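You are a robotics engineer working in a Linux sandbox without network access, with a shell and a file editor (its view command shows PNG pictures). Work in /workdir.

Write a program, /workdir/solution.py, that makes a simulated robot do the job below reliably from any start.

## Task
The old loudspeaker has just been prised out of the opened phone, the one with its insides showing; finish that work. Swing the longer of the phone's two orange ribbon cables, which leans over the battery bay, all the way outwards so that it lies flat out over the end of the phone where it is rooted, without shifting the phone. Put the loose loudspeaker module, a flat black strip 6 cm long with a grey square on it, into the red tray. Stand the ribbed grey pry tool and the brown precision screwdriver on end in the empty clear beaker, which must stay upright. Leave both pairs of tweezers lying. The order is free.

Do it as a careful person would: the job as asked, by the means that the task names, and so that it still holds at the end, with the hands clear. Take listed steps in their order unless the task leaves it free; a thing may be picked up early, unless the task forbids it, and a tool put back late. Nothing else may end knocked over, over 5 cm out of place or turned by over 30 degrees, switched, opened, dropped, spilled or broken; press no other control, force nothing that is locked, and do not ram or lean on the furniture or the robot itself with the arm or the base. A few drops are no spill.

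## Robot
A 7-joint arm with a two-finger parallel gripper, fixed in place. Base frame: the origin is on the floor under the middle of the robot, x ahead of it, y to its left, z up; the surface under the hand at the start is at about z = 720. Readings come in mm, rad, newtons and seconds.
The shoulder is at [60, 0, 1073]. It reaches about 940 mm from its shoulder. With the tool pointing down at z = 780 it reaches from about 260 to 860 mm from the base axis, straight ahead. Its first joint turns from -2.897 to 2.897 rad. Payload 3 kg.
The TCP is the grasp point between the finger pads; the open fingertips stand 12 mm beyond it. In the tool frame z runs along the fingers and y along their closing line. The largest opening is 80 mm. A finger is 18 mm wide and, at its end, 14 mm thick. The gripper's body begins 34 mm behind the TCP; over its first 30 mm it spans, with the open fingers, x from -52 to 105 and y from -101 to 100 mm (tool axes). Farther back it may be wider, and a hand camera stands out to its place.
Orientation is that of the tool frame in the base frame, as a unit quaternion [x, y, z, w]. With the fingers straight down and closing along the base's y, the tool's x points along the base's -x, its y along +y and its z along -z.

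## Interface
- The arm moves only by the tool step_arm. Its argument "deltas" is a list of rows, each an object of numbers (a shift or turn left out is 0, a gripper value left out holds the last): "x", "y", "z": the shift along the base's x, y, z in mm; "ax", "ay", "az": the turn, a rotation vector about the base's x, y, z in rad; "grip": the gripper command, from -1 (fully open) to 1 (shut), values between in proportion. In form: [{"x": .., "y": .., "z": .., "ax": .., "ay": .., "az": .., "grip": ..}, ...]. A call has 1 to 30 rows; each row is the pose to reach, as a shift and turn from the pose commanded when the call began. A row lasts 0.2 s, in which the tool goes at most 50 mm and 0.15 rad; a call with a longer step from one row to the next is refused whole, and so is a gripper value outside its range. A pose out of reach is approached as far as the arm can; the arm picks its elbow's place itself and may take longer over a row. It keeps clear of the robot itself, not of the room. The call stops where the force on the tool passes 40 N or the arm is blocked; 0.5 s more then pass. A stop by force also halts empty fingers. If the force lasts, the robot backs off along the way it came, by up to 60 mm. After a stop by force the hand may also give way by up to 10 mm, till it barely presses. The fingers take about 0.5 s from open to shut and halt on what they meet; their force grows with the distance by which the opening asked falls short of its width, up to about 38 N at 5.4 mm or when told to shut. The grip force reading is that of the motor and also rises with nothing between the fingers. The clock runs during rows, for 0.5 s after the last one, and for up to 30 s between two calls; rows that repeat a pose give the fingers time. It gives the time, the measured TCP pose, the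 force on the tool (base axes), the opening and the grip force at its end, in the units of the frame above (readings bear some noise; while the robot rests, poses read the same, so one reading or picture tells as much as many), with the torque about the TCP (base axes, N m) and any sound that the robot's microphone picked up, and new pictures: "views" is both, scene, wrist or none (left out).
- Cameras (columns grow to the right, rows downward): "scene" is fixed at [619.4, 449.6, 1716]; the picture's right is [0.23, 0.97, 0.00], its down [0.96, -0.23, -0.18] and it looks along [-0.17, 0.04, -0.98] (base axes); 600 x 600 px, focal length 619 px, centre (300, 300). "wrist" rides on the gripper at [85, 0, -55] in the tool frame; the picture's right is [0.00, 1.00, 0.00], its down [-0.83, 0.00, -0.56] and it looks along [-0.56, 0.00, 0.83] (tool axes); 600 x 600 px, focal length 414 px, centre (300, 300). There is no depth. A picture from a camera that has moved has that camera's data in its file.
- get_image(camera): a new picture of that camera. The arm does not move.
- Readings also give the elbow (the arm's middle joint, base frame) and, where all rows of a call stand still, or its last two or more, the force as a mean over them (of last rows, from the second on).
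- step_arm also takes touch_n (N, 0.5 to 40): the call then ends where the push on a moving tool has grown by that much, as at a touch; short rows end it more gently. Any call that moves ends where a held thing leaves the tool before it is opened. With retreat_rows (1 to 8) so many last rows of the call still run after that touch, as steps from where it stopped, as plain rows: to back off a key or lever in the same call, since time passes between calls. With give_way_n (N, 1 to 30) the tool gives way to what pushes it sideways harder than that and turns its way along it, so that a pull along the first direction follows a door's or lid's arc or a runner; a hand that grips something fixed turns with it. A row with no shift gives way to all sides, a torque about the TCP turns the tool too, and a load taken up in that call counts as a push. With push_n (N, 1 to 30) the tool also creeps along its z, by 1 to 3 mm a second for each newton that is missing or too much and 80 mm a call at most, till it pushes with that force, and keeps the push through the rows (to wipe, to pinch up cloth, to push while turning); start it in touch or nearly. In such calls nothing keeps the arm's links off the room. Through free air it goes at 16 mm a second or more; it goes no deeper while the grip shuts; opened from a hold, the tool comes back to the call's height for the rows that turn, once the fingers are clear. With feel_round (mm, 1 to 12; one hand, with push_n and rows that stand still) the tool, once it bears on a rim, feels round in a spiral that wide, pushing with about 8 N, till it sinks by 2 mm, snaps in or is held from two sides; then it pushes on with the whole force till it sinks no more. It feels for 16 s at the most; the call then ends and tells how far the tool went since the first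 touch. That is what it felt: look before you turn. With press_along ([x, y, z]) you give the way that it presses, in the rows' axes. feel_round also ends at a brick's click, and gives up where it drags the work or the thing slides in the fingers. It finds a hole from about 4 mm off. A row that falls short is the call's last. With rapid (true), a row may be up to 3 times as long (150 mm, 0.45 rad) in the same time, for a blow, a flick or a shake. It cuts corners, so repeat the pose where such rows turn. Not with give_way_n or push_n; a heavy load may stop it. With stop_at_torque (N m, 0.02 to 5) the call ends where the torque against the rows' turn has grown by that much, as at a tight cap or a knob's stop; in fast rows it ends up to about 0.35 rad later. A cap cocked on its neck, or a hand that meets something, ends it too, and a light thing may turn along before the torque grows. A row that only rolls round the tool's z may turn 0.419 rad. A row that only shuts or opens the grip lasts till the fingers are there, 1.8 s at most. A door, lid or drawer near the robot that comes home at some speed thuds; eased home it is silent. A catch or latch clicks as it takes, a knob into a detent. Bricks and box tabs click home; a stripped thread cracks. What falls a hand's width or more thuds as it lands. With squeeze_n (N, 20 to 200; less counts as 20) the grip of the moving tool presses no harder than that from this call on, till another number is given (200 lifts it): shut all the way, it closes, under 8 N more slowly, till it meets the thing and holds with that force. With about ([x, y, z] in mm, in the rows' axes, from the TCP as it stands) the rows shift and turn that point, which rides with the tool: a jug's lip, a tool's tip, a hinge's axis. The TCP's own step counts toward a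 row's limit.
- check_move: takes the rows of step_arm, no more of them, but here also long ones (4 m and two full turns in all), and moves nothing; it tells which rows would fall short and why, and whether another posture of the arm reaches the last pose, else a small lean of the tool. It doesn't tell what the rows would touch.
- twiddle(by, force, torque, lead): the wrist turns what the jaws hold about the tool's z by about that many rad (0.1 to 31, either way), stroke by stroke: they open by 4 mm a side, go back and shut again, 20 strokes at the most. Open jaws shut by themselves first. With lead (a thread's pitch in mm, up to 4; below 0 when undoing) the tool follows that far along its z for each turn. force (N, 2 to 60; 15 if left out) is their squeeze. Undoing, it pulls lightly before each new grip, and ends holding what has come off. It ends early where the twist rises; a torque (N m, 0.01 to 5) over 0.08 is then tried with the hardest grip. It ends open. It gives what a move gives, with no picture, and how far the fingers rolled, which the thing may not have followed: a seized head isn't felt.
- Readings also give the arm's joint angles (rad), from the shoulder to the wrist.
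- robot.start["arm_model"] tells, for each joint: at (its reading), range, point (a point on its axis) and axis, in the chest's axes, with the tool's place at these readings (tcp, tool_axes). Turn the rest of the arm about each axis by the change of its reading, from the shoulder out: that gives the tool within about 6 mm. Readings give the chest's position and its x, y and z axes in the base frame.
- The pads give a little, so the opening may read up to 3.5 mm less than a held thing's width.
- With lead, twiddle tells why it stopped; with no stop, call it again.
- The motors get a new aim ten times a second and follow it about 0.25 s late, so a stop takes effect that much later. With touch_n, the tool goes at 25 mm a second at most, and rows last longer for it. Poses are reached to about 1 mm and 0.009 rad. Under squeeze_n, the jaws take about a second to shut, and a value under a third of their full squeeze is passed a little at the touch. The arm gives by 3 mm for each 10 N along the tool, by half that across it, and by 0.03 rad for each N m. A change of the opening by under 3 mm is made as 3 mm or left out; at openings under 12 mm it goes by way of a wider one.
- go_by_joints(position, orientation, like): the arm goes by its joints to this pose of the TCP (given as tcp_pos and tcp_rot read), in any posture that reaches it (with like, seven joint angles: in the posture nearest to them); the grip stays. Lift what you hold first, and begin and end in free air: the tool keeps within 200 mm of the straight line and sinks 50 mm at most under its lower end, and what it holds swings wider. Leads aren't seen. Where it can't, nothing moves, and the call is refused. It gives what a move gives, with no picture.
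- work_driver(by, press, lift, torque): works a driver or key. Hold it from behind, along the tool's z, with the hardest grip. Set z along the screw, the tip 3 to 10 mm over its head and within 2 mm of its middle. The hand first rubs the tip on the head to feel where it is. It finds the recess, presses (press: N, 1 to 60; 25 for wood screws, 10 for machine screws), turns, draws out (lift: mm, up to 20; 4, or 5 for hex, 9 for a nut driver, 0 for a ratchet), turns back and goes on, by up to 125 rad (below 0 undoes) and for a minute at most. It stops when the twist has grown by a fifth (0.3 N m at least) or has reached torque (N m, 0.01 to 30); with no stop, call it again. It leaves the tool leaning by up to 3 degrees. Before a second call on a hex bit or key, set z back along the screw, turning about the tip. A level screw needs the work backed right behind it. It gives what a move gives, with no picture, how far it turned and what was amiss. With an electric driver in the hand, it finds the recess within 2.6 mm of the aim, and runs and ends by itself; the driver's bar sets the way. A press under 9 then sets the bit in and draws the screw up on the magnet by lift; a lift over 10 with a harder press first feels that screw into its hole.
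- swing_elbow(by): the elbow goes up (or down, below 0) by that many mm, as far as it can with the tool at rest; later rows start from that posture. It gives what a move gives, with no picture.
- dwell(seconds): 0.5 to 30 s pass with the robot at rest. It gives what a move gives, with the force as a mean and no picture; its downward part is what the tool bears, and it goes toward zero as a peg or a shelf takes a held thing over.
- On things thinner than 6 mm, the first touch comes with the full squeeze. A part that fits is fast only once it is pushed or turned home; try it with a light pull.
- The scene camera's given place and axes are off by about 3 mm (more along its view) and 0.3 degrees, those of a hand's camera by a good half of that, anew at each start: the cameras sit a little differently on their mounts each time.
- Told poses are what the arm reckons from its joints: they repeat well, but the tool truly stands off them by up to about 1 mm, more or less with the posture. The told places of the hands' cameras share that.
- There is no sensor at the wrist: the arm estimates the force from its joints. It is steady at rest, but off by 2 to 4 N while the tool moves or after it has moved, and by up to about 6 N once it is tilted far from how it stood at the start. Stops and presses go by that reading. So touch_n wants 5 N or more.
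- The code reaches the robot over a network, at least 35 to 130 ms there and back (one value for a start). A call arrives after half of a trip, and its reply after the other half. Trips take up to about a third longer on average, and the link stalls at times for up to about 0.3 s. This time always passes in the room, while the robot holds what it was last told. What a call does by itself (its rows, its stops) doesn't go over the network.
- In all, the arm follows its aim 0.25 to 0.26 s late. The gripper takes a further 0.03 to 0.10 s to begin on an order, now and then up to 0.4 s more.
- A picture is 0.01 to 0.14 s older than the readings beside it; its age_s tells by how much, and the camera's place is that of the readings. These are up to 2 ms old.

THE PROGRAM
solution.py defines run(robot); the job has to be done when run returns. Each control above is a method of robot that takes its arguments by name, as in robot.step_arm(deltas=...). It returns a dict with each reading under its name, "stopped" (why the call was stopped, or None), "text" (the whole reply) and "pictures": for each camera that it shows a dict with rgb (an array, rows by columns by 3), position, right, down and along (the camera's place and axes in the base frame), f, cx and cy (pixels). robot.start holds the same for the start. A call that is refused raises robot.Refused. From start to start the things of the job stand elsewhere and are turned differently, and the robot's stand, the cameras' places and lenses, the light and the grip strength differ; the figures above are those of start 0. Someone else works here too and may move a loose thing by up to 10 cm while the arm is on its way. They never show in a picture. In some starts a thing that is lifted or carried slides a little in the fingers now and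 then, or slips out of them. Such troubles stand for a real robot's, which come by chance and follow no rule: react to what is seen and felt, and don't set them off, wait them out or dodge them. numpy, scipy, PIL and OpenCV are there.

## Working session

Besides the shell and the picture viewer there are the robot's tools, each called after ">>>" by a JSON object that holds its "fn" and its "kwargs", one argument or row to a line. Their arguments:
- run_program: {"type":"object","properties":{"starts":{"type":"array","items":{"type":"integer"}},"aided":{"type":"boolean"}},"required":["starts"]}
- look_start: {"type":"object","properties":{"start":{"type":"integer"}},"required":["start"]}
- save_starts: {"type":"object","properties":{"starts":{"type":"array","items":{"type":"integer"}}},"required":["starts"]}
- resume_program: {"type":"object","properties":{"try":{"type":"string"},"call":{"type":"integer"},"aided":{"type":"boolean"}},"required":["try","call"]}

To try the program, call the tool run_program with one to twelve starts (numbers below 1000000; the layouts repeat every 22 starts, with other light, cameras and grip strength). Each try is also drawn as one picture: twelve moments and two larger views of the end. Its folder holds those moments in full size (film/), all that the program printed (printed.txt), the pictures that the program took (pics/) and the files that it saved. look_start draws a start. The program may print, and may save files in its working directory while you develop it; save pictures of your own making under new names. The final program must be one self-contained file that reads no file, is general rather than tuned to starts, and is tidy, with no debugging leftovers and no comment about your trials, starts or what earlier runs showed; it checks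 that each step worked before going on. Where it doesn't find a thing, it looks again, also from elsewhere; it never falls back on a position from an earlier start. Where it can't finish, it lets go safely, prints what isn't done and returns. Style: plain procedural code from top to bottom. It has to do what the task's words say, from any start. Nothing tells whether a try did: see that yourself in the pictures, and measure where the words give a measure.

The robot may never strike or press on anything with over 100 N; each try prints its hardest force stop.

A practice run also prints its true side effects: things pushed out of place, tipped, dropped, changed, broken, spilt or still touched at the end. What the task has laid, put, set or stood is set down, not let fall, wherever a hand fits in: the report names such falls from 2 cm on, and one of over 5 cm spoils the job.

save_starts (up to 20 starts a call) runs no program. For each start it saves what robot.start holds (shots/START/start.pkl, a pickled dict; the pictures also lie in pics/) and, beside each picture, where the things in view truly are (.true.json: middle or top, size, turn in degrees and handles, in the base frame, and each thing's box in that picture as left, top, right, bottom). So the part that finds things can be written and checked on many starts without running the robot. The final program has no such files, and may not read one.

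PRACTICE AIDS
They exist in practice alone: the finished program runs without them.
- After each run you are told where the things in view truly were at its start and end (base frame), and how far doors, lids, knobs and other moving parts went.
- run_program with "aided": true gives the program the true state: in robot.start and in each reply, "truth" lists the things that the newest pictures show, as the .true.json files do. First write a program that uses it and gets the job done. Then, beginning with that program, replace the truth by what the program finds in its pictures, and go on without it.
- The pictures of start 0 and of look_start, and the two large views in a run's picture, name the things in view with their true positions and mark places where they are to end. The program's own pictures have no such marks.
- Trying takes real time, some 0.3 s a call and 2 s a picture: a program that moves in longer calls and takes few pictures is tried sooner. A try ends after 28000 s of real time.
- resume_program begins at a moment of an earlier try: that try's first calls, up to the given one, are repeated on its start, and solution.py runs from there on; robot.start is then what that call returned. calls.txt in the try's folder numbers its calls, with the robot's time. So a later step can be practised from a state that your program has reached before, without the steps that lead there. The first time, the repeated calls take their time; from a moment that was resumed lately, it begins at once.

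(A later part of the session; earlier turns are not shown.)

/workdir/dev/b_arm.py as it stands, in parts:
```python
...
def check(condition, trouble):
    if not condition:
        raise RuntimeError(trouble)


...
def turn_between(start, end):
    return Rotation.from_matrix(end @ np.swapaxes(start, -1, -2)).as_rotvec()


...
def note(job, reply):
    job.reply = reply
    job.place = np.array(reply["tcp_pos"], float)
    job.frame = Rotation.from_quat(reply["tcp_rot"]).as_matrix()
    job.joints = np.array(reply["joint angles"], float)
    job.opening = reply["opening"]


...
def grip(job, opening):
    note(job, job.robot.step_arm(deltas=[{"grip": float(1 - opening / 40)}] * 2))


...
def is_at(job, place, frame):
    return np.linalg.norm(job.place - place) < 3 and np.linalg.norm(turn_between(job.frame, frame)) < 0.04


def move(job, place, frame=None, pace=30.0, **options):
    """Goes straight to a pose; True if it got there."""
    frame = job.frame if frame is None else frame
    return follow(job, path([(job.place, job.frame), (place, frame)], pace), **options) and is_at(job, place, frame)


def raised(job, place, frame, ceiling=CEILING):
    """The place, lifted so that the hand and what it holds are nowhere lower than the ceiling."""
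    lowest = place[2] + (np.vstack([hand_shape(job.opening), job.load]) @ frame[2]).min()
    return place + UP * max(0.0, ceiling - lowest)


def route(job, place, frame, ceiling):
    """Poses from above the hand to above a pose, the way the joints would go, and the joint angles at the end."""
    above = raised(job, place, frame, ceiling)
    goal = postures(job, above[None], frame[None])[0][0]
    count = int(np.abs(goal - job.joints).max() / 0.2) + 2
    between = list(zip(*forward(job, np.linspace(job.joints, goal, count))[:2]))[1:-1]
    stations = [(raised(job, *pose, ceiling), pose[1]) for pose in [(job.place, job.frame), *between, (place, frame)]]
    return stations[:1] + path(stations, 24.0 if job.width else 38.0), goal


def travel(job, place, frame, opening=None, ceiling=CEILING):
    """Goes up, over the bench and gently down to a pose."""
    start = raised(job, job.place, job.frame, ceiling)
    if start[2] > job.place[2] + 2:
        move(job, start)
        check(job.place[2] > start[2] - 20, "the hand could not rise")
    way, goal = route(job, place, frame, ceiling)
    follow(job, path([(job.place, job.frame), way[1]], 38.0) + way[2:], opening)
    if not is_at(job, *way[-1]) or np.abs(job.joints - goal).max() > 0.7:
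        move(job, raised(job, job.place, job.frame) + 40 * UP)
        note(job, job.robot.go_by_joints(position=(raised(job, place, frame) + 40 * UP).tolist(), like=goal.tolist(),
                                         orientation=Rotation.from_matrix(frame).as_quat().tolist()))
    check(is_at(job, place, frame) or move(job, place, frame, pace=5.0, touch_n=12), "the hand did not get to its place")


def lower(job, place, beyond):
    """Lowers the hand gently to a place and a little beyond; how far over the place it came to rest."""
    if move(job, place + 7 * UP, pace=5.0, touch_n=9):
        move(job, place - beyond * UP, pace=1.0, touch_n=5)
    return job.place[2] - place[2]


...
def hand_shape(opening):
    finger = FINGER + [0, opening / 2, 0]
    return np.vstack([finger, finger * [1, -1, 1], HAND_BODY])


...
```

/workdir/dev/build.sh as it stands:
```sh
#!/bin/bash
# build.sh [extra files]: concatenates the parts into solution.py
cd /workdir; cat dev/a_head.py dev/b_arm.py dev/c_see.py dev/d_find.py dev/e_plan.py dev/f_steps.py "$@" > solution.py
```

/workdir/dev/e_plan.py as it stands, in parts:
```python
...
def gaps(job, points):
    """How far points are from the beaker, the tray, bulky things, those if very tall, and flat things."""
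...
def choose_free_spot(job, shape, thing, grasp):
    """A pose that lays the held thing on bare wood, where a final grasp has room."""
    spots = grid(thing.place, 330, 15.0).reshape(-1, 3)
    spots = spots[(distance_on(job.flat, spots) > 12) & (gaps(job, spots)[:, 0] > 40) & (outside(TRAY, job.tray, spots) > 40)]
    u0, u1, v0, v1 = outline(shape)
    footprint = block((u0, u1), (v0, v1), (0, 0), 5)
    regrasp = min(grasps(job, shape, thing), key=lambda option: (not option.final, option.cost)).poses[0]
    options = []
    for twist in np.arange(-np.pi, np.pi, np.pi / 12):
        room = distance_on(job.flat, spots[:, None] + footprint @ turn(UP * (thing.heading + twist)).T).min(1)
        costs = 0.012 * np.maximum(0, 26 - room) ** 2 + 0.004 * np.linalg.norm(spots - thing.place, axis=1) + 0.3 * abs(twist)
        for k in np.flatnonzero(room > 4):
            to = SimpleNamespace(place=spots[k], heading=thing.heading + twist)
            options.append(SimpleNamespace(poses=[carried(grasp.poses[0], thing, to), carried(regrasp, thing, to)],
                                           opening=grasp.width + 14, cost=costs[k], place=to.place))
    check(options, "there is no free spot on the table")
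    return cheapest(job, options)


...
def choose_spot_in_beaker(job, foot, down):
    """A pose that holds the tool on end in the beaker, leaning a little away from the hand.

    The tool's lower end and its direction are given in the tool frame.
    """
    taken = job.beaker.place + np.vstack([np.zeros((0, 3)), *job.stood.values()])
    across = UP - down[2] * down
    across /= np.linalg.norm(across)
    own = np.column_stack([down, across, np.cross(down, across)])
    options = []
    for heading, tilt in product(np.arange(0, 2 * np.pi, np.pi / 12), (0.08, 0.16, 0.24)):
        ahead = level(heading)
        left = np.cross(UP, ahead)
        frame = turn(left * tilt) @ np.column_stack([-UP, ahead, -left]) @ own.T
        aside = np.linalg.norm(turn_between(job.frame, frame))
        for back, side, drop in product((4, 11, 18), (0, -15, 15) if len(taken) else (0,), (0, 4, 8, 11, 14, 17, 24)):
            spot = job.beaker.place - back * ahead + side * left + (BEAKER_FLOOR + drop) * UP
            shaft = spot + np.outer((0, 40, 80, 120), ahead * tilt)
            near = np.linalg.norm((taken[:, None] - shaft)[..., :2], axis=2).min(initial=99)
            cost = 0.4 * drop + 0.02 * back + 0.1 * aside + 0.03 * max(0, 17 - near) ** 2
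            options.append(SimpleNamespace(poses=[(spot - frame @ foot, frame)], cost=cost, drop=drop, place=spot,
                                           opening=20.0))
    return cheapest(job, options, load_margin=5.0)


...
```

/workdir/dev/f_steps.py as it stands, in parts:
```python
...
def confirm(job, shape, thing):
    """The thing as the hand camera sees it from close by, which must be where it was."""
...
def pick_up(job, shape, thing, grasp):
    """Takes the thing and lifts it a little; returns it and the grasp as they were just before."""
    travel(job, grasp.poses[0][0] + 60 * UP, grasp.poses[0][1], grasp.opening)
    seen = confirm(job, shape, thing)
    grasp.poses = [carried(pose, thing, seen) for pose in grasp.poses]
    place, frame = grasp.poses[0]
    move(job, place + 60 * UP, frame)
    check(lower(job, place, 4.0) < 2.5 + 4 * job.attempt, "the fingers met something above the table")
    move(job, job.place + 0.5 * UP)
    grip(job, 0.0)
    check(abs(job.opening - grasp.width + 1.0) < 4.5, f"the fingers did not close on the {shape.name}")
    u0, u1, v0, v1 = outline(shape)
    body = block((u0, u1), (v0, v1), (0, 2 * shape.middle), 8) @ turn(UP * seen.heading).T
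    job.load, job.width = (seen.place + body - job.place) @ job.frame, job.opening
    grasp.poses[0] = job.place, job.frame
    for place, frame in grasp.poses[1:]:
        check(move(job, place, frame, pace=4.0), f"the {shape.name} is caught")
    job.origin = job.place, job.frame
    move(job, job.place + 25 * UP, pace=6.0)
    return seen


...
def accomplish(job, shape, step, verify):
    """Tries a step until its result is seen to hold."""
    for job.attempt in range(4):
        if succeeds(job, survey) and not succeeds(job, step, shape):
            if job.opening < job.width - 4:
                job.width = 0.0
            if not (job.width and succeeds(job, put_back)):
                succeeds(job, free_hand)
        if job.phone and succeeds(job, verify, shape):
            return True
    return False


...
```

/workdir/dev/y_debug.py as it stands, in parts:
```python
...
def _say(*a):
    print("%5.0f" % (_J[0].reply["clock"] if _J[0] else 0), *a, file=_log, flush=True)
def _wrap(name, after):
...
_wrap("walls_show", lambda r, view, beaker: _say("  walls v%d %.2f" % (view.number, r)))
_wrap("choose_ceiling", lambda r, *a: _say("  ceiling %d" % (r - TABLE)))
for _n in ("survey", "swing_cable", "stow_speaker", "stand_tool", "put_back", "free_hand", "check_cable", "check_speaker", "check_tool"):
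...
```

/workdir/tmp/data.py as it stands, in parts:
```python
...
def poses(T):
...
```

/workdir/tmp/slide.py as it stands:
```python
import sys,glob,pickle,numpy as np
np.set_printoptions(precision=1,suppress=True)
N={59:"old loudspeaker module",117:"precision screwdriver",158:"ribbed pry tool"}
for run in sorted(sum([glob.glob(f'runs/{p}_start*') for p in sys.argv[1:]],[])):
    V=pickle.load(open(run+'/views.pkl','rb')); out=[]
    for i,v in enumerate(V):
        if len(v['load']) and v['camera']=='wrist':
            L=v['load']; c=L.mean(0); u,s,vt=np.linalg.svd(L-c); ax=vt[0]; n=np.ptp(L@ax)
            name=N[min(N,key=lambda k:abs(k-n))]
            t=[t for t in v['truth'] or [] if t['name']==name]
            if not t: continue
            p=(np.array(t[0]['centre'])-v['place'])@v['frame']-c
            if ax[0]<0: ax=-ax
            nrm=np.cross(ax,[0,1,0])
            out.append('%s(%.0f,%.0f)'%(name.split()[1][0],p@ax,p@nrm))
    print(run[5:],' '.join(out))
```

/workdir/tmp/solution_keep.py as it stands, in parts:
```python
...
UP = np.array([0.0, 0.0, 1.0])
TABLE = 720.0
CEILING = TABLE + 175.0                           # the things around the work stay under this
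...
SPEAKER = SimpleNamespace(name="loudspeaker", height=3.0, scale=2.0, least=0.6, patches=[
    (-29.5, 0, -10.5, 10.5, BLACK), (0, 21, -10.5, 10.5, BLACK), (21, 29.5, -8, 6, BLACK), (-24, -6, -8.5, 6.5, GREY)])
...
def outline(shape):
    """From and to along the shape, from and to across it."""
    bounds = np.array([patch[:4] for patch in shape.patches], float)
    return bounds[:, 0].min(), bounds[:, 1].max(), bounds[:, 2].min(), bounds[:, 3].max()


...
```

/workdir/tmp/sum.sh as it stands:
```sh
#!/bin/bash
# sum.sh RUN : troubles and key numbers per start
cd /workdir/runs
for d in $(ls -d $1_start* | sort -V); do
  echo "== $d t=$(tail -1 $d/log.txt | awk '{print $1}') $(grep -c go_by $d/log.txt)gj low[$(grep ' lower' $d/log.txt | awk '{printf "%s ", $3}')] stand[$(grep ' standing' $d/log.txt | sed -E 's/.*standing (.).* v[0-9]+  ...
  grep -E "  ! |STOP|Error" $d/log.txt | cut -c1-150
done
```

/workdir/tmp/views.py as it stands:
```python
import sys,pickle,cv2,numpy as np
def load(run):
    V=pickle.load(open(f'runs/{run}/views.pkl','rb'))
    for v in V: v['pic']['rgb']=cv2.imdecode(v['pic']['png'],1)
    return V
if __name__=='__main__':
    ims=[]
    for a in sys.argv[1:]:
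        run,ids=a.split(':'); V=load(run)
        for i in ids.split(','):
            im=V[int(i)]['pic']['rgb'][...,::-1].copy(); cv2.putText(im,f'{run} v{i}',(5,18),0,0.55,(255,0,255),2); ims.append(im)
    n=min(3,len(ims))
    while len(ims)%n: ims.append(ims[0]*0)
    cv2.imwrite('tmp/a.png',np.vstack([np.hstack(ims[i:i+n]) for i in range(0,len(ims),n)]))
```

View /workdir/tmp/a.png

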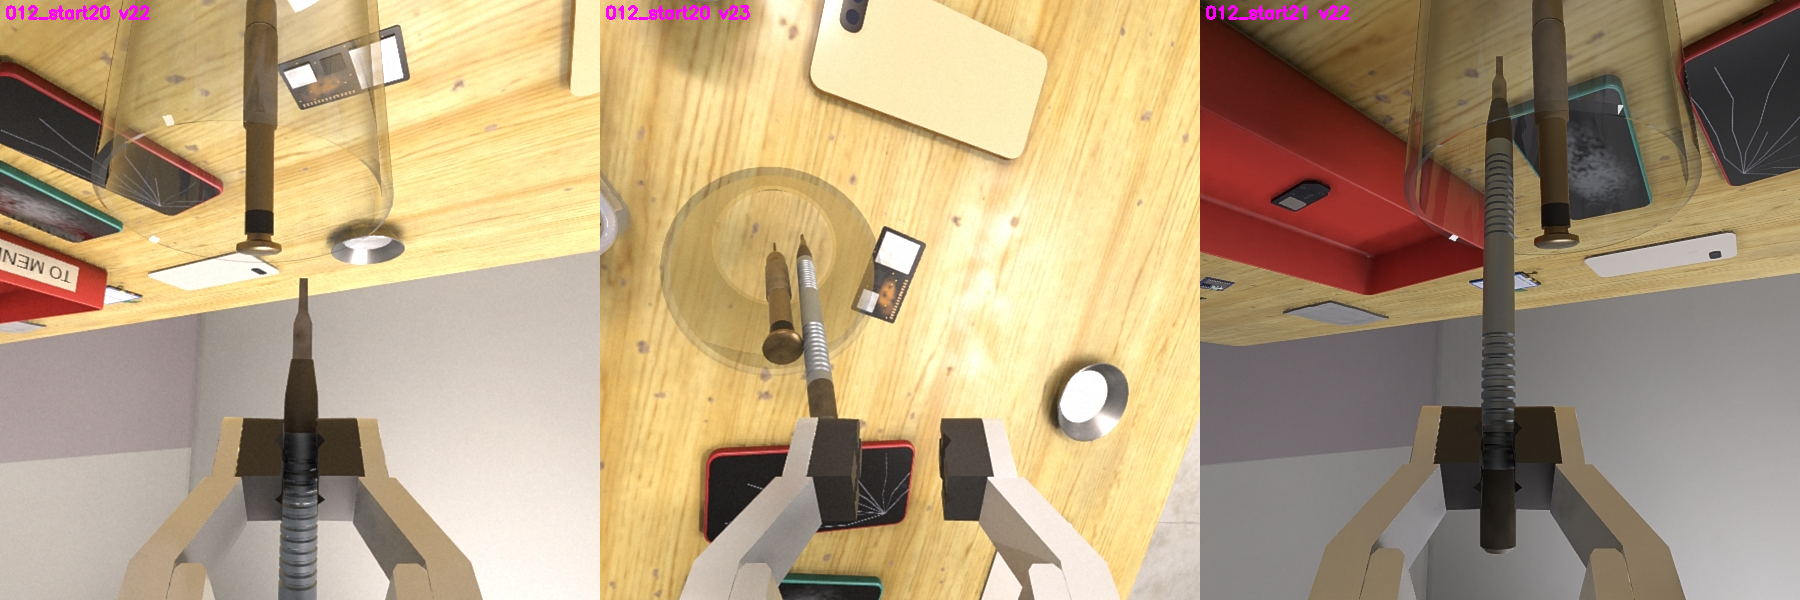

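```bash
cd /workdir && sed -n '/ 31[0-9] /,/ 362 /p' runs/012_start20/log.txt | cut -c1-170 | tail -14; python3 tmp/slide.py 012; python3 tmp/views.py 012_start20:20,21; ls runs/012_start20/film
```

```text
  348   plan 0.9 [ 7.9 99.  56.5  8.5 99. ] z [ 63  17 -76] roll -0.00 [281.3 819.6 858.3] {'drop': 0.0, 'opening': 20.0}
  362     truth ribbed pry tool ([293.0, 823.0, 933.0], -176.0, 85, None) [853.0, 1013.0]
  393   search opened phone v24 wrist 0.78 [257.6 375.2] 314 
  393   cable -2.5 v24 1.2
  393 check_cable done cpu 71
  397   search red tray v25 wrist 0.98 [702.9 542.7] 309 err [-0.7 -1.9]
  397   search loudspeaker v25 wrist 0.93 [685.5 529.1] 40 err [-0.5  0.3]
  397 check_speaker done cpu 72
  401   search beaker v26 wrist 0.74 [287.6 807.2] 0 err [-0.6 -1.2]
  401   standing screwdriver v26 0.62 [-4.7 -0.1] [ 25.4 -12.8]
  401 check_tool done cpu 74
  404   search beaker v27 wrist 0.77 [288.2 808.8] 0 err [-1.2 -2.8]
  404   standing pry tool v27 0.70 [ 0.5 14.7] [37.8 -8.9]
  404 check_tool done cpu 76
012_start12 s(4,0) p(-0,3)
012_start19 s(6,4) p(1,2)
012_start20 s(3,0) p(-85,-1)
012_start21 s(4,7) p(1,11)
012_start5 s(5,3) p(1,-0)
012_start9 s(3,0) p(0,-1)
00_0s.png
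01_29s.png
02_48s.png
03_77s.png
04_95s.png
05_125s.png
06_156s.png
07_207s.png
08_242s.png
09_289s.png
10_342s.png
11_406s.png
```

View /workdir/tmp/a.png

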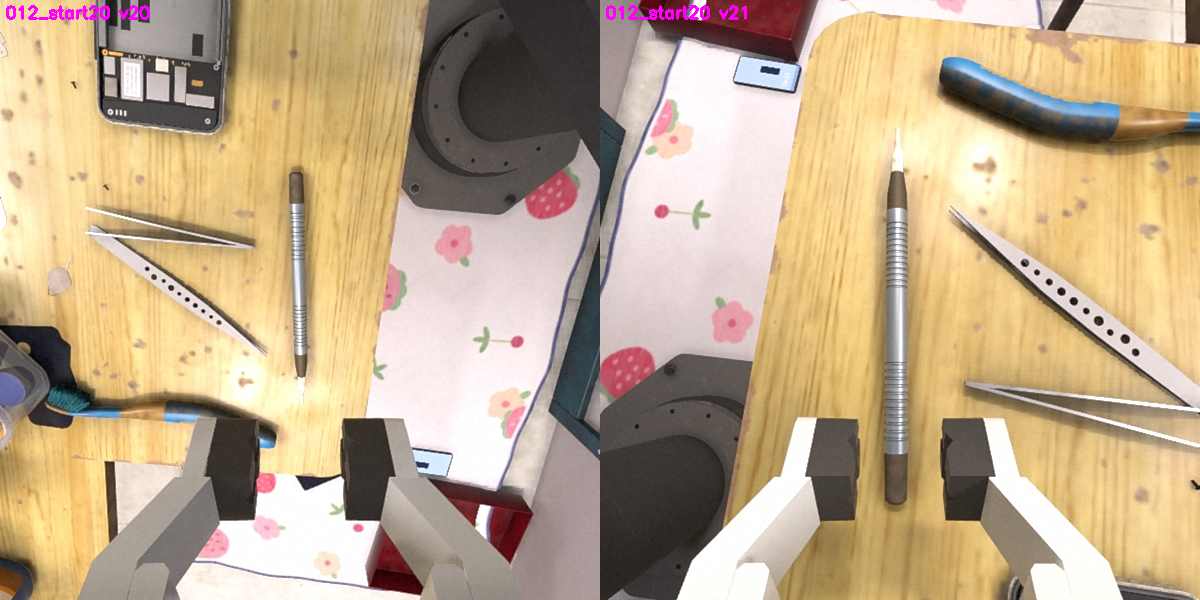

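```bash
cd /workdir
python3 - <<'EOF'
def sub(path, old, new):
    s=open(path).read(); assert s.count(old)==1,(path,old,s.count(old)); open(path,'w').write(s.replace(old,new))
def cut(path, a, b, new):
    s=open(path).read(); i=s.index(a); j=s.index(b,i) if b else len(s); open(path,'w').write(s[:i]+new+s[j:])
cut('dev/b_arm.py','def raised(','def route(','''def raised(job, place, frame, ceiling=CEILING, with_load=True):
    """The place, lifted so that the hand and what it holds are nowhere lower than the ceiling."""
    points = np.vstack([hand_shape(job.opening), job.load]) if with_load else hand_shape(job.opening)
    return place + UP * max(0.0, ceiling - place[2] - (points @ frame[2]).min())


''')
cut('dev/b_arm.py','    if not is_at(job, *way[-1])','def lower(','''    if not is_at(job, *way[-1]) or (not job.width and np.abs(job.joints - goal).max() > 0.7):
        move(job, raised(job, job.place, job.frame) + 35 * UP)
        note(job, job.robot.go_by_joints(position=(raised(job, place, frame) + 35 * UP).tolist(), like=goal.tolist(),
                                         orientation=Rotation.from_matrix(frame).as_quat().tolist()))
    for stop, options in ((raised(job, place, frame, ceiling, False), {"pace": 20.0}), (place, {"pace": 5.0, "touch_n": 12})):
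        check(is_at(job, stop, frame) or move(job, stop, frame, **options), "the hand did not get to its place")


''')
sub('dev/e_plan.py','''            options.append(SimpleNamespace(poses=[(spot - frame @ foot, frame)], cost=cost, drop=drop, place=spot,
                                           opening=20.0))''','''            poses = [(at - frame @ foot, frame) for at in (spot, np.array([*spot[:2], CEILING + 20]))]
            options.append(SimpleNamespace(poses=poses, cost=cost, drop=drop, opening=20.0))''')
sub('dev/f_steps.py','''    u0, u1, v0, v1 = outline(shape)
    body''','''    if grasp.final and shape is not SPEAKER:      # a long tool may have been slid along between the open fingers
        seen = confirm(job, shape, seen)
    u0, u1, v0, v1 = outline(shape)
    body''')
sub('dev/f_steps.py','for job.attempt in range(4):','for job.attempt in range(6):')
sub('dev/f_steps.py','2.5 + 4 * job.attempt','min(2.5 + 4 * job.attempt, 13)')
sub('dev/y_debug.py','''_wrap("choose_ceiling", lambda r, *a: _say("  ceiling %d" % (r - TABLE)))''','''def _ceil(r, job, place, frame):
    pts = np.vstack([hand_shape(job.opening), job.load]); out = []
    for c in (35, 70):
        least = gaps(job, np.array([p[0] + pts @ p[1].T for p in route(job, place, frame, TABLE + c)[0]])).min(1)
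        out += [least.min(0).round(), "(%.0f)" % least[0, 3]]
    _say("  ceiling %d" % (r - TABLE), *out)
_wrap("choose_ceiling", _ceil)''')
open('dev/x_drop.py','w').write('''

# ---- practice only: lets the held thing go at random moments
_follow = follow
_drop = SimpleNamespace(rng=None, left={}, rows=None, held=False)
def follow(job, poses, opening=None, **options):
    d = _drop
    if d.rng is None: d.rng = np.random.default_rng(int(job.robot.start["pictures"]["scene"]["rgb"].sum()) + DROP_SEED)
    if not job.width: d.held = False
    elif not d.held:
        d.held = True; key = round(np.ptp(job.load, axis=0).max() / 45) if False else len(job.load)
        d.left.setdefault(key, 2)
        d.rows = None
        if d.left[key] and d.rng.random() < 0.6:
            d.left[key] -= 1; d.rows = int(d.rng.integers(8, 32))
    if job.width and d.rows is not None:
        if d.rows < len(poses) and d.rows < 25 and not options:
            k = d.rows; d.rows = None; rows = []
            for i, (place, frame) in enumerate(poses[:k + 3]):
                rows.append(dict(zip(("x", "y", "z", "ax", "ay", "az"), map(float, [*(place - job.place), *turn_between(job.frame, frame)]))))
                if i >= k: rows[-1]["grip"] = float(1 - (job.width + 8) / 40)
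            note(job, job.robot.step_arm(deltas=rows))
            note(job, job.robot.step_arm(deltas=[{"grip": 1.0}] * 2))
            _say("  DROP at", job.place, job.opening)
            check(job.opening > job.width - 4, "it slipped out of the fingers")
            return _follow(job, poses[k + 3:], opening, **options)
        d.rows = max(0, d.rows - len(poses))
    return _follow(job, poses, opening, **options)
DROP_SEED = 0
''')
EOF
sed -i 's/"  ! |STOP|Error"/"  ! |STOP|Error|DROP"/' tmp/sum.sh; sed -i 's/| cut -c1-150/| grep -v "! check_\\|! lower\\|! confirm" | sed -E "s\/stopped in row [0-9]+: \/\/; s\/; the commanded pose is now the measured one\/\/" | cut -c1-130/' tmp/sum.sh
dev/build.sh dev/y_debug.py dev/x_drop.py && python3 -c "import solution" && rm -f log.txt; tmp/sum.sh 012 | head -4
```

```text
== 012_start5 t=569 1gj low[0.2 0.2 0.7 0.3 2.4 0.2 0.7 0.2 0.4 0.5 0.6 0.1 0.3 1.7 ] stand[s0.72 p0.08 p0.17 p0.31 p0.22 p0.38 p0.31 p0.57 s0.72 p0.76 ] ceil[175 70 175 ] walls[0.94 0.89 ] cab[-1.5/1.0 -1.5/1.0 ] All done.
  154   STOP the held thing left the tool [322.2 367.3 877. ] 0.0 [-2.3, 0.2, 0.2]
  154   ! stow_speaker it slipped out of the fingers
  455   STOP the held thing left the tool [262.  518.8 868.3] 0.0 [-0.7, -1.2, -0.8]
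```

>>> {"fn": "run_program", "kwargs": {
  "starts": [22,23,24,25,26,28],
  "aided": true
}}

```text
start 22: the program ran to its end; ended at 620 s after 234 calls; force stops 0; side effects: none; picture: runs/015_start22/film.png
truly, at the start (base frame, mm): wide orange flat cable middle [421.0, 450.0, 734.0], turned to 158.0 degrees (shut 0.0, open 180.0); old loudspeaker module middle [537.0, 500.0, 722.0], turned -90.0 degrees; red job tray middle [635.0, 330.0, 745.0], turned -90.0 degrees; ribbed pry tool middle [401.0, 685.0, 724.0], turned 171.0 degrees; clear water beaker middle [624.0, 571.0, 778.0], turned -81.0 degrees; precision screwdriver middle [439.0, 644.0, 726.0], turned -37.0 degrees; wide cable plug middle [424.0, 503.0, 764.0], turned to -11.0 degrees (shut -25.0, open 1.0); wide cable middle middle [423.0, 478.0, 747.0], turned to -7.1 degrees (shut -25.0, open 1.0); short brown flat cable middle [371.0, 456.0, 723.0], turned to -0.0 degrees (shut 0.0, open 100.0); opened phone middle [396.0, 483.0, 724.0], turned -92.0 degrees; old phone battery lead middle [480.0, 385.0, 723.0], turned to -0.1 degrees (shut -10.0, open 170.0); old phone battery middle [458.0, 334.0, 722.0], turned -136.0 degrees; front camera module middle [480.0, 456.0, 722.0], turned -57.0 degrees
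truly, at the end (base frame, mm): wide orange flat cable middle [426.0, 416.0, 727.0], turned to 0.8 degrees (shut 0.0, open 180.0); old loudspeaker module middle [634.0, 328.0, 726.0], turned -90.0 degrees; red job tray middle [634.0, 330.0, 745.0], turned -90.0 degrees; ribbed pry tool middle [632.0, 574.0, 794.0], turned 163.0 degrees; clear water beaker middle [624.0, 571.0, 778.0], turned -81.0 degrees; precision screwdriver middle [634.0, 563.0, 776.0], turned -27.0 degrees; swivel cap middle [649.0, 556.0, 833.0], turned to -13.8 degrees (shut 0.0, open 360.0); white pry card middle [519.0, 613.0, 720.0], turned -90.0 degrees; blue flux box middle [562.0, 694.0, 750.0], turned -46.0 degrees; small steel bracket middle [492.0, 520.0, 720.0], turned -90.0 degrees; solder paste box middle [529.0, 714.0, 738.0], turned -115.0 degrees; sim eject pin middle [467.0, 656.0, 720.0], turned -90.0 degrees; wipes box middle [602.0, 756.0, 761.0], turned -47.0 degrees; clear parts tub middle [561.0, 749.0, 750.0], turned -46.0 degrees; navy tin lid middle [500.0, 733.0, 736.0], turned -90.0 degrees; black port tester middle [602.0, 756.0, 736.0], turned -44.0 degrees
truly, parts that move: wide orange flat cable turns from 0 (shut) to 180 (open) degrees: 158 at the start, 0.8 to 158 on the way, 0.8 at the end; wide cable plug turns from -25 (shut) to 1 (open) degrees: -11 at the start, -25 to -8.1 on the way, -8.1 at the end; wide cable middle turns from -25 (shut) to 1 (open) degrees: -7.1 at the start, -25 to -0.6 on the way, -0.6 at the end; short brown flat cable turns from 0 (shut) to 100 (open) degrees: -0 at the start, -0 to -0 on the way, -0 at the end; old phone battery lead turns from -10 (shut) to 170 (open) degrees: -0.1 at the start, -0.1 to -0.1 on the way, -0.1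 at the end; old phone battery pull tab turns from -9 (shut) to 180 (open) degrees: -9 at the start, -9 to -9 on the way, -9 at the end; brackets drawer slides from 0 (shut) to 105 (open) mm: 0 at the start, 0 to 0 on the way, 0 at the end; swivel cap turns from 0 (shut) to 360 (open) degrees: 0 at the start, -18 to 12.2 on the way, -13.8 at the end
stand_tool: it slipped out of the fingers
check_tool: the pry tool does not stand in the beaker
stand_tool: it slipped out of the fingers
check_tool: the pry tool does not stand in the beaker
stand_tool: it slipped out of the fingers
check_tool: the pry tool does not stand in the beaker
All done.

start 23: the program ran to its end; ended at 488 s after 188 calls; force stops 1, the hardest at 40 N; side effects: none; picture: runs/015_start23/film.png
truly, at the start (base frame, mm): wide orange flat cable middle [545.0, 20.0, 734.0], turned to 158.0 degrees (shut 0.0, open 180.0); old loudspeaker module middle [663.0, -26.0, 722.0], turned -135.0 degrees; red job tray middle [590.0, -219.0, 745.0], turned -47.0 degrees; ribbed pry tool middle [697.0, 201.0, 724.0], turned 126.0 degrees; clear water beaker middle [762.0, -10.0, 778.0], turned -85.0 degrees; precision screwdriver middle [694.0, 145.0, 726.0], turned -82.0 degrees; wide cable plug middle [585.0, 56.0, 764.0], turned to -11.0 degrees (shut -25.0, open 1.0); wide cable middle middle [566.0, 40.0, 747.0], turned to -7.1 degrees (shut -25.0, open 1.0); short brown flat cable middle [514.0, 60.0, 723.0], turned to -0.0 degrees (shut 0.0, open 100.0); opened phone middle [551.0, 62.0, 724.0], turned -137.0 degrees; fine tweezer leaf middle [638.0, 164.0, 724.0], turned to 8.2 degrees (shut 0.0, open 8.0); fine tweezers middle [649.0, 164.0, 724.0], turned -44.0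 degrees; perforated tweezer leaf middle [670.0, 188.0, 726.0], turned to 1.7 degrees (shut 0.0, open 2.0); perforated tweezers middle [668.0, 198.0, 723.0], turned 102.0 degrees
truly, at the end (base frame, mm): wide orange flat cable middle [524.0, -7.0, 727.0], turned to 0.1 degrees (shut 0.0, open 180.0); old loudspeaker module middle [585.0, -253.0, 726.0], turned -174.0 degrees; red job tray middle [590.0, -219.0, 745.0], turned -47.0 degrees; ribbed pry tool middle [767.0, -28.0, 799.0], turned 69.0 degrees; clear water beaker middle [762.0, -10.0, 778.0], turned -86.0 degrees; precision screwdriver middle [757.0, -21.0, 777.0], turned -113.0 degrees; swivel cap middle [750.0, -36.0, 833.0], turned to 1.0 degrees (shut 0.0, open 360.0); white pry card middle [730.0, 67.0, 720.0], turned -135.0 degrees; small steel bracket middle [645.0, 20.0, 720.0], turned -135.0 degrees; blue flux box middle [817.0, 94.0, 750.0], turned -91.0 degrees; solder paste box middle [807.0, 131.0, 738.0], turned -160.0 degrees; sim eject pin middle [723.0, 134.0, 720.0], turned -135.0 degrees; wipes box middle [889.0, 109.0, 761.0], turned -92.0 degrees; clear parts tub middle [854.0, 133.0, 750.0], turned -91.0 degrees; navy tin lid middle [800.0, 166.0, 736.0], turned -135.0 degrees; opened phone middle [551.0, 62.0, 724.0], turned -137.0 degrees
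truly, parts that move: wide orange flat cable turns from 0 (shut) to 180 (open) degrees: 158 at the start, 0.1 to 158 on the way, 0.1 at the end; wide cable plug turns from -25 (shut) to 1 (open) degrees: -11 at the start, -25 to -6.6 on the way, -6.6 at the end; wide cable middle turns from -25 (shut) to 1 (open) degrees: -7.1 at the start, -25 to 0.3 on the way, 0.3 at the end; short brown flat cable turns from 0 (shut) to 100 (open) degrees: -0 at the start, -0 to -0 on the way, -0 at the end; fine tweezer leaf turns from 0 (shut) to 8 (open) degrees: 8.2 at the start, 8.2 to 8.2 on the way, 8.2 at the end; perforated tweezer leaf turns from 0 (shut) to 2 (open) degrees: 1.7 at the start, 1.7 to 1.7 on the way, 1.7 at the end; old phone battery pull tab turns from -9 (shut) to 180 (open) degrees: -9 at the start, -9 to -9 on the way, -9 at the end; old phone battery lead turns from -10 (shut) to 170 (open) degrees: -0.1 at the start, -0.1 to -0.1 on the way, -0.1 at the end
stand_tool: it slipped out of the fingers
check_tool: the pry tool does not stand in the beaker
stand_tool: it slipped out of the fingers
check_tool: the pry tool does not stand in the beaker
All done.

start 24: the program ran to its end; ended at 632 s after 246 calls; force stops 0; side effects: tweezers was pushed out of place; picture: runs/015_start24/film.png
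truly, at the start (base frame, mm): wide orange flat cable middle [421.0, 350.0, 734.0], turned to 158.0 degrees (shut 0.0, open 180.0); old loudspeaker module middle [537.0, 400.0, 722.0], turned -90.0 degrees; red job tray middle [818.0, 195.0, 745.0], turned 175.0 degrees; ribbed pry tool middle [401.0, 585.0, 724.0], turned 171.0 degrees; clear water beaker middle [643.0, 481.0, 778.0], turned -167.0 degrees; precision screwdriver middle [439.0, 544.0, 726.0], turned -37.0 degrees; wide cable plug middle [424.0, 403.0, 764.0], turned to -11.0 degrees (shut -25.0, open 1.0); wide cable middle middle [423.0, 378.0, 747.0], turned to -7.1 degrees (shut -25.0, open 1.0); short brown flat cable middle [371.0, 356.0, 723.0], turned to -0.0 degrees (shut 0.0, open 100.0); opened phone middle [396.0, 383.0, 724.0], turned -92.0 degrees; old phone battery middle [458.0, 234.0, 722.0], turned -136.0 degrees; old phone battery lead middle [480.0, 285.0, 723.0], turned to -0.1 degrees (shut -10.0, open 170.0); front camera module middle [480.0, 356.0, 722.0], turned -57.0 degrees
truly, at the end (base frame, mm): wide orange flat cable middle [426.0, 316.0, 727.0], turned to 0.3 degrees (shut 0.0, open 180.0); old loudspeaker module middle [821.0, 194.0, 726.0], turned -96.0 degrees; red job tray middle [818.0, 195.0, 745.0], turned 175.0 degrees; ribbed pry tool middle [660.0, 468.0, 801.0], turned 148.0 degrees; clear water beaker middle [643.0, 481.0, 778.0], turned -167.0 degrees; precision screwdriver middle [310.0, 517.0, 726.0], turned -84.0 degrees; red phone middle [785.0, 500.0, 724.0], turned -82.0 degrees; blue flux box middle [561.0, 595.0, 750.0], turned -46.0 degrees; teal phone middle [785.0, 390.0, 724.0], turned -94.0 degrees; wipes box middle [602.0, 656.0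, 761.0], turned -47.0 degrees; white pry card middle [519.0, 513.0, 720.0], turned -93.0 degrees; black port tester middle [602.0, 656.0, 736.0], turned -44.0 degrees; solder paste box middle [529.0, 614.0, 738.0], turned -115.0 degrees; perforated tweezer leaf middle [502.0, 410.0, 724.0], turned to 1.7 degrees (shut 0.0, open 2.0); clear parts tub middle [561.0, 649.0, 750.0], turned -46.0 degrees; perforated tweezers middle [498.0, 419.0, 721.0], turned 117.0 degrees
truly, parts that move: wide orange flat cable turns from 0 (shut) to 180 (open) degrees: 158 at the start, 0.3 to 158 on the way, 0.3 at the end; wide cable plug turns from -25 (shut) to 1 (open) degrees: -11 at the start, -25 to 1 on the way, 1 at the end; wide cable middle turns from -25 (shut) to 1 (open) degrees: -7.1 at the start, -25 to -4.3 on the way, -4.3 at the end; short brown flat cable turns from 0 (shut) to 100 (open) degrees: -0 at the start, -0 to -0 on the way, -0 at the end; old phone battery lead turns from -10 (shut) to 170 (open) degrees: -0.1 at the start, -0.1 to -0.1 on the way, -0.1 at the end; old phone battery pull tab turns from -9 (shut) to 180 (open) degrees: -9 at the start, -9 to -9 on the way, -9 at the end; ports drawer slides from 0 (shut) to 105 (open) mm: 0 at the start, 0 to 0 on the way, 0 at the end; brackets drawer slides from 0 (shut) to 105 (open) mm: 0 at the start, 0 to 0 on the way, 0 at the end
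stand_tool: the screwdriver does not go down into the beaker
stand_tool: it slipped out of the fingers
check_tool: the pry tool does not stand in the beaker
stand_tool: there is no room for the hand
check_tool: the pry tool does not stand in the beaker
stand_tool: it slipped out of the fingers
check_tool: the pry tool does not stand in the beaker
All done.

start 25: the program ran to its end; ended at 1343 s after 489 calls; force stops 0; side effects: pry tool was dropped, not set down; screwdriver was dropped, not set down; speaker was dropped, not set down; old loudspeaker module was let fall 14 cm into its place; picture: runs/015_start25/film.png
truly, at the start (base frame, mm): wide orange flat cable middle [421.0, 500.0, 734.0], turned to 158.0 degrees (shut 0.0, open 180.0); old loudspeaker module middle [537.0, 550.0, 722.0], turned -90.0 degrees; red job tray middle [657.0, 339.0, 745.0], turned -94.0 degrees; ribbed pry tool middle [401.0, 735.0, 724.0], turned 171.0 degrees; clear water beaker middle [624.0, 589.0, 778.0], turned 18.0 degrees; precision screwdriver middle [438.0, 694.0, 726.0], turned -37.0 degrees
truly, at the end (base frame, mm): wide orange flat cable middle [426.0, 466.0, 727.0], turned to 1.7 degrees (shut 0.0, open 180.0); old loudspeaker module middle [661.0, 339.0, 726.0], turned -34.0 degrees; red job tray middle [660.0, 337.0, 745.0], turned -94.0 degrees; ribbed pry tool middle [626.0, 610.0, 800.0], turned -58.0 degrees; clear water beaker middle [624.0, 589.0, 778.0], turned 19.0 degrees; precision screwdriver middle [618.0, 598.0, 776.0], turned 120.0 degrees; swivel cap middle [609.0, 613.0, 832.0], turned to 1.9 degrees (shut 0.0, open 360.0); small steel bracket middle [492.0, 570.0, 720.0], turned -90.0 degrees; white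 pry card middle [519.0, 663.0, 720.0], turned -90.0 degrees; front camera module middle [480.0, 506.0, 722.0], turned -57.0 degrees; blue flux box middle [561.0, 744.0, 750.0], turned -46.0 degrees; old phone battery lead middle [480.0, 435.0, 723.0], turned to -0.1 degrees (shut -10.0, open 170.0); sim eject pin middle [467.0, 706.0, 720.0], turned -90.0 degrees; solder paste box middle [528.0, 764.0, 738.0], turned -115.0 degrees; opened phone middle [396.0, 534.0, 724.0], turned -92.0 degrees; wide cable middle middle [434.0, 436.0, 727.0], turned to -6.3 degrees (shut -25.0, open 1.0)
truly, parts that move: wide orange flat cable turns from 0 (shut) to 180 (open) degrees: 158 at the start, 1.7 to 158 on the way, 1.7 at the end; ports drawer slides from 0 (shut) to 105 (open) mm: 0 at the start, 0 to 0 on the way, 0 at the end; old phone battery pull tab turns from -9 (shut) to 180 (open) degrees: -9 at the start, -9 to -9 on the way, -9 at the end; cameras drawer slides from 0 (shut) to 105 (open) mm: 0 at the start, 0 to 0 on the way, 0 at the end; brackets drawer slides from 0 (shut) to 105 (open) mm: 0 at the start, 0 to 0 on the way, 0 at the end; short brown flat cable turns from 0 (shut) to 100 (open) degrees: -0 at the start, -0 to -0 on the way, -0 at the end; trays drawer slides from 0 (shut) to 105 (open) mm: 0 at the start, 0 to 0 on the way, 0 at the end; wide cable middle turns from -25 (shut) to 1 (open) degrees: -7.1 at the start, -25 to -6.3 on the way, -6.3 at the end
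stow_speaker: it slipped out of the fingers
check_speaker: the loudspeaker has not been set down
stand_tool: it slipped out of the fingers
check_tool: the screwdriver does not stand in the beaker
stand_tool: it slipped out of the fingers
check_tool: the screwdriver does not stand in the beaker
stand_tool: the screwdriver does not go down into the beaker
check_tool: the screwdriver does not stand in the beaker
stand_tool: the screwdriver does not go down into the beaker
check_tool: the screwdriver does not stand in the beaker
stand_tool: it slipped out of the fingers
check_tool: the pry tool does not stand in the beaker
stand_tool: it slipped out of the fingers
check_tool: the pry tool does not stand in the beaker
stand_tool: there is no room for the hand
check_tool: the pry tool does not stand in the beaker
stand_tool: there is no room for the hand
check_tool: the pry tool does not stand in the beaker
stand_tool: there is no room for the hand
check_tool: the pry tool does not stand in the beaker
stand_tool: there is no room for the hand
check_tool: the pry tool does not stand in the beaker
check_tool: the pry tool does not stand in the beaker
All done.

start 26: the program ran to its end; ended at 837 s after 338 calls; force stops 0; side effects: fine tweezers was pushed out of place; picture: runs/015_start26/film.png
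truly, at the start (base frame, mm): wide orange flat cable middle [421.0, 400.0, 734.0], turned to 158.0 degrees (shut 0.0, open 180.0); old loudspeaker module middle [537.0, 450.0, 722.0], turned -90.0 degrees; red job tray middle [661.0, 235.0, 745.0], turned 94.0 degrees; ribbed pry tool middle [401.0, 635.0, 724.0], turned 171.0 degrees; clear water beaker middle [627.0, 497.0, 778.0], turned -66.0 degrees; precision screwdriver middle [439.0, 594.0, 726.0], turned -37.0 degrees
truly, at the end (base frame, mm): old loudspeaker module middle [660.0, 234.0, 726.0], turned -146.0 degrees; red job tray middle [661.0, 235.0, 745.0], turned 94.0 degrees; ribbed pry tool middle [613.0, 508.0, 800.0], turned 165.0 degrees; clear water beaker middle [627.0, 497.0, 778.0], turned -66.0 degrees; precision screwdriver middle [631.0, 487.0, 776.0], turned -62.0 degrees; swivel cap middle [639.0, 471.0, 831.0], turned to 6.8 degrees (shut 0.0, open 360.0); small steel bracket middle [492.0, 470.0, 720.0], turned -90.0 degrees; white pry card middle [519.0, 563.0, 720.0], turned -90.0 degrees; blue flux box middle [561.0, 644.0, 750.0], turned -46.0 degrees; solder paste box middle [529.0, 663.0, 738.0], turned -115.0 degrees; sim eject pin middle [467.0, 606.0, 720.0], turned -90.0 degrees; old phone battery lead middle [480.0, 335.0, 723.0], turned to -0.1 degrees (shut -10.0, open 170.0); wipes box middle [602.0, 705.0, 761.0], turned -47.0 degrees; opened phone middle [396.0, 433.0, 724.0], turned -92.0 degrees; teal phone middle [785.0, 440.0, 724.0], turned -94.0 degrees; clear parts tub middle [560.0, 698.0, 750.0], turned -46.0 degrees
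truly, parts that move: wide orange flat cable turns from 0 (shut) to 180 (open) degrees: 158 at the start, 0.8 to 158 on the way, 0.8 at the end; short brown flat cable turns from 0 (shut) to 100 (open) degrees: -0 at the start, -0 to -0 on the way, -0 at the end; wide cable middle turns from -25 (shut) to 1 (open) degrees: -7.1 at the start, -25 to -5 on the way, -5 at the end; wide cable plug turns from -25 (shut) to 1 (open) degrees: -11 at the start, -25 to 1 on the way, 1 at the end; old phone battery pull tab turns from -9 (shut) to 180 (open) degrees: -9 at the start, -9 to -9 on the way, -9 at the end; ports drawer slides from 0 (shut) to 105 (open) mm: 0 at the start, 0 to 0 on the way, 0 at the end; fine tweezer leaf turns from 0 (shut) to 8 (open) degrees: 8.2 at the start, 8.2 to 8.2 on the way, 8.2 at the end; swivel cap turns from 0 (shut) to 360 (open) degrees: 0 at the start, -3.7 to 7.2 on the way, 6.8 at the end
stand_tool: the screwdriver is not where it was
check_tool: the screwdriver does not stand in the beaker
stand_tool: the screwdriver is not where it was
check_tool: the screwdriver does not stand in the beaker
stand_tool: the screwdriver is not where it was
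check_tool: the screwdriver does not stand in the beaker
stand_tool: the screwdriver does not go down into the beaker
check_tool: the screwdriver does not stand in the beaker
stand_tool: it slipped out of the fingers
check_tool: the pry tool does not stand in the beaker
stand_tool: it slipped out of the fingers
check_tool: the pry tool does not stand in the beaker
All done.

start 28: the program ran to its end; ended at 786 s after 314 calls; force stops 0; side effects: none; picture: runs/015_start28/film.png
truly, at the start (base frame, mm): wide orange flat cable middle [471.0, 450.0, 734.0], turned to 158.0 degrees (shut 0.0, open 180.0); old loudspeaker module middle [587.0, 500.0, 722.0], turned -90.0 degrees; red job tray middle [685.0, 330.0, 745.0], turned -90.0 degrees; ribbed pry tool middle [451.0, 685.0, 724.0], turned 171.0 degrees; clear water beaker middle [665.0, 582.0, 778.0], turned -103.0 degrees; precision screwdriver middle [488.0, 644.0, 726.0], turned -37.0 degrees; cameras drawer middle [649.0, 30.0, 839.0], slid to 0.0 (shut 0.0, open 105.0); ports drawer middle [649.0, 117.0, 839.0], slid to 0.0 (shut 0.0, open 105.0); speakers drawer middle [649.0, -57.0, 839.0], slid to 0.0 (shut 0.0, open 105.0); small parts cabinet middle [645.0, 30.0, 798.0], turned 90.0 degrees; trays drawer middle [649.0, 30.0, 788.0], slid to 0.0 (shut 0.0, open 105.0); brackets drawer middle [649.0, 117.0, 788.0], slid to 0.0 (shut 0.0, open 105.0); motors drawer middle [649.0, -57.0, 788.0], slid to 0.0 (shut 0.0, open 105.0); screws drawer middle [649.0, 30.0, 737.0], slid to 0.0 (shut 0.0, open 105.0); scrap drawer middle [649.0, 117.0, 737.0], slid to 0.0 (shut 0.0, open 105.0); picks drawer middle [649.0, -57.0, 737.0], slid to 0.0 (shut 0.0, open 105.0)
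truly, at the end (base frame, mm): wide orange flat cable middle [476.0, 416.0, 727.0], turned to -0.0 degrees (shut 0.0, open 180.0); old loudspeaker module middle [684.0, 304.0, 726.0], turned -89.0 degrees; red job tray middle [685.0, 330.0, 745.0], turned -90.0 degrees; ribbed pry tool middle [681.0, 590.0, 799.0], turned -134.0 degrees; clear water beaker middle [665.0, 582.0, 778.0], turned -103.0 degrees; precision screwdriver middle [664.0, 596.0, 777.0], turned 86.0 degrees; swivel cap middle [665.0, 610.0, 833.0], turned to -19.6 degrees (shut 0.0, open 360.0); white pry card middle [569.0, 613.0, 720.0], turned -90.0 degrees; blue flux box middle [611.0, 694.0, 750.0], turned -46.0 degrees; small steel bracket middle [542.0, 520.0, 720.0], turned -90.0 degrees; solder paste box middle [578.0, 714.0, 738.0], turned -115.0 degrees; sim eject pin middle [517.0, 656.0, 720.0], turned -90.0 degrees; wipes box middle [652.0, 755.0, 761.0], turned -47.0 degrees; clear parts tub middle [610.0, 748.0, 750.0], turned -46.0 degrees; navy tin lid middle [549.0, 733.0, 736.0], turned -90.0 degrees; black port tester middle [652.0, 755.0, 736.0], turned -44.0 degrees
truly, parts that move: wide orange flat cable turns from 0 (shut) to 180 (open) degrees: 158 at the start, -0 to 158 on the way, -0 at the end; cameras drawer slides from 0 (shut) to 105 (open) mm: 0 at the start, 0 to 0 on the way, 0 at the end; ports drawer slides from 0 (shut) to 105 (open) mm: 0 at the start, 0 to 0 on the way, 0 at the end; speakers drawer slides from 0 (shut) to 105 (open) mm: 0 at the start, 0 to 0 on the way, 0 at the end; trays drawer slides from 0 (shut) to 105 (open) mm: 0 at the start, 0 to 0 on the way, 0 at the end; brackets drawer slides from 0 (shut) to 105 (open) mm: 0 at the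 start, 0 to 0 on the way, 0 at the end; motors drawer slides from 0 (shut) to 105 (open) mm: 0 at the start, 0 to 0 on the way, 0 at the end; screws drawer slides from 0 (shut) to 105 (open) mm: 0 at the start, 0 to 0 on the way, 0 at the end
stow_speaker: the fingers did not close on the loudspeaker
check_speaker: the loudspeaker has not been set down
stand_tool: it slipped out of the fingers
check_tool: the screwdriver does not stand in the beaker
stand_tool: the screwdriver does not go down into the beaker
check_tool: the screwdriver does not stand in the beaker
stand_tool: the screwdriver is not where it was
check_tool: the screwdriver does not stand in the beaker
stand_tool: the screwdriver is not where it was
check_tool: the screwdriver does not stand in the beaker
All done.
```

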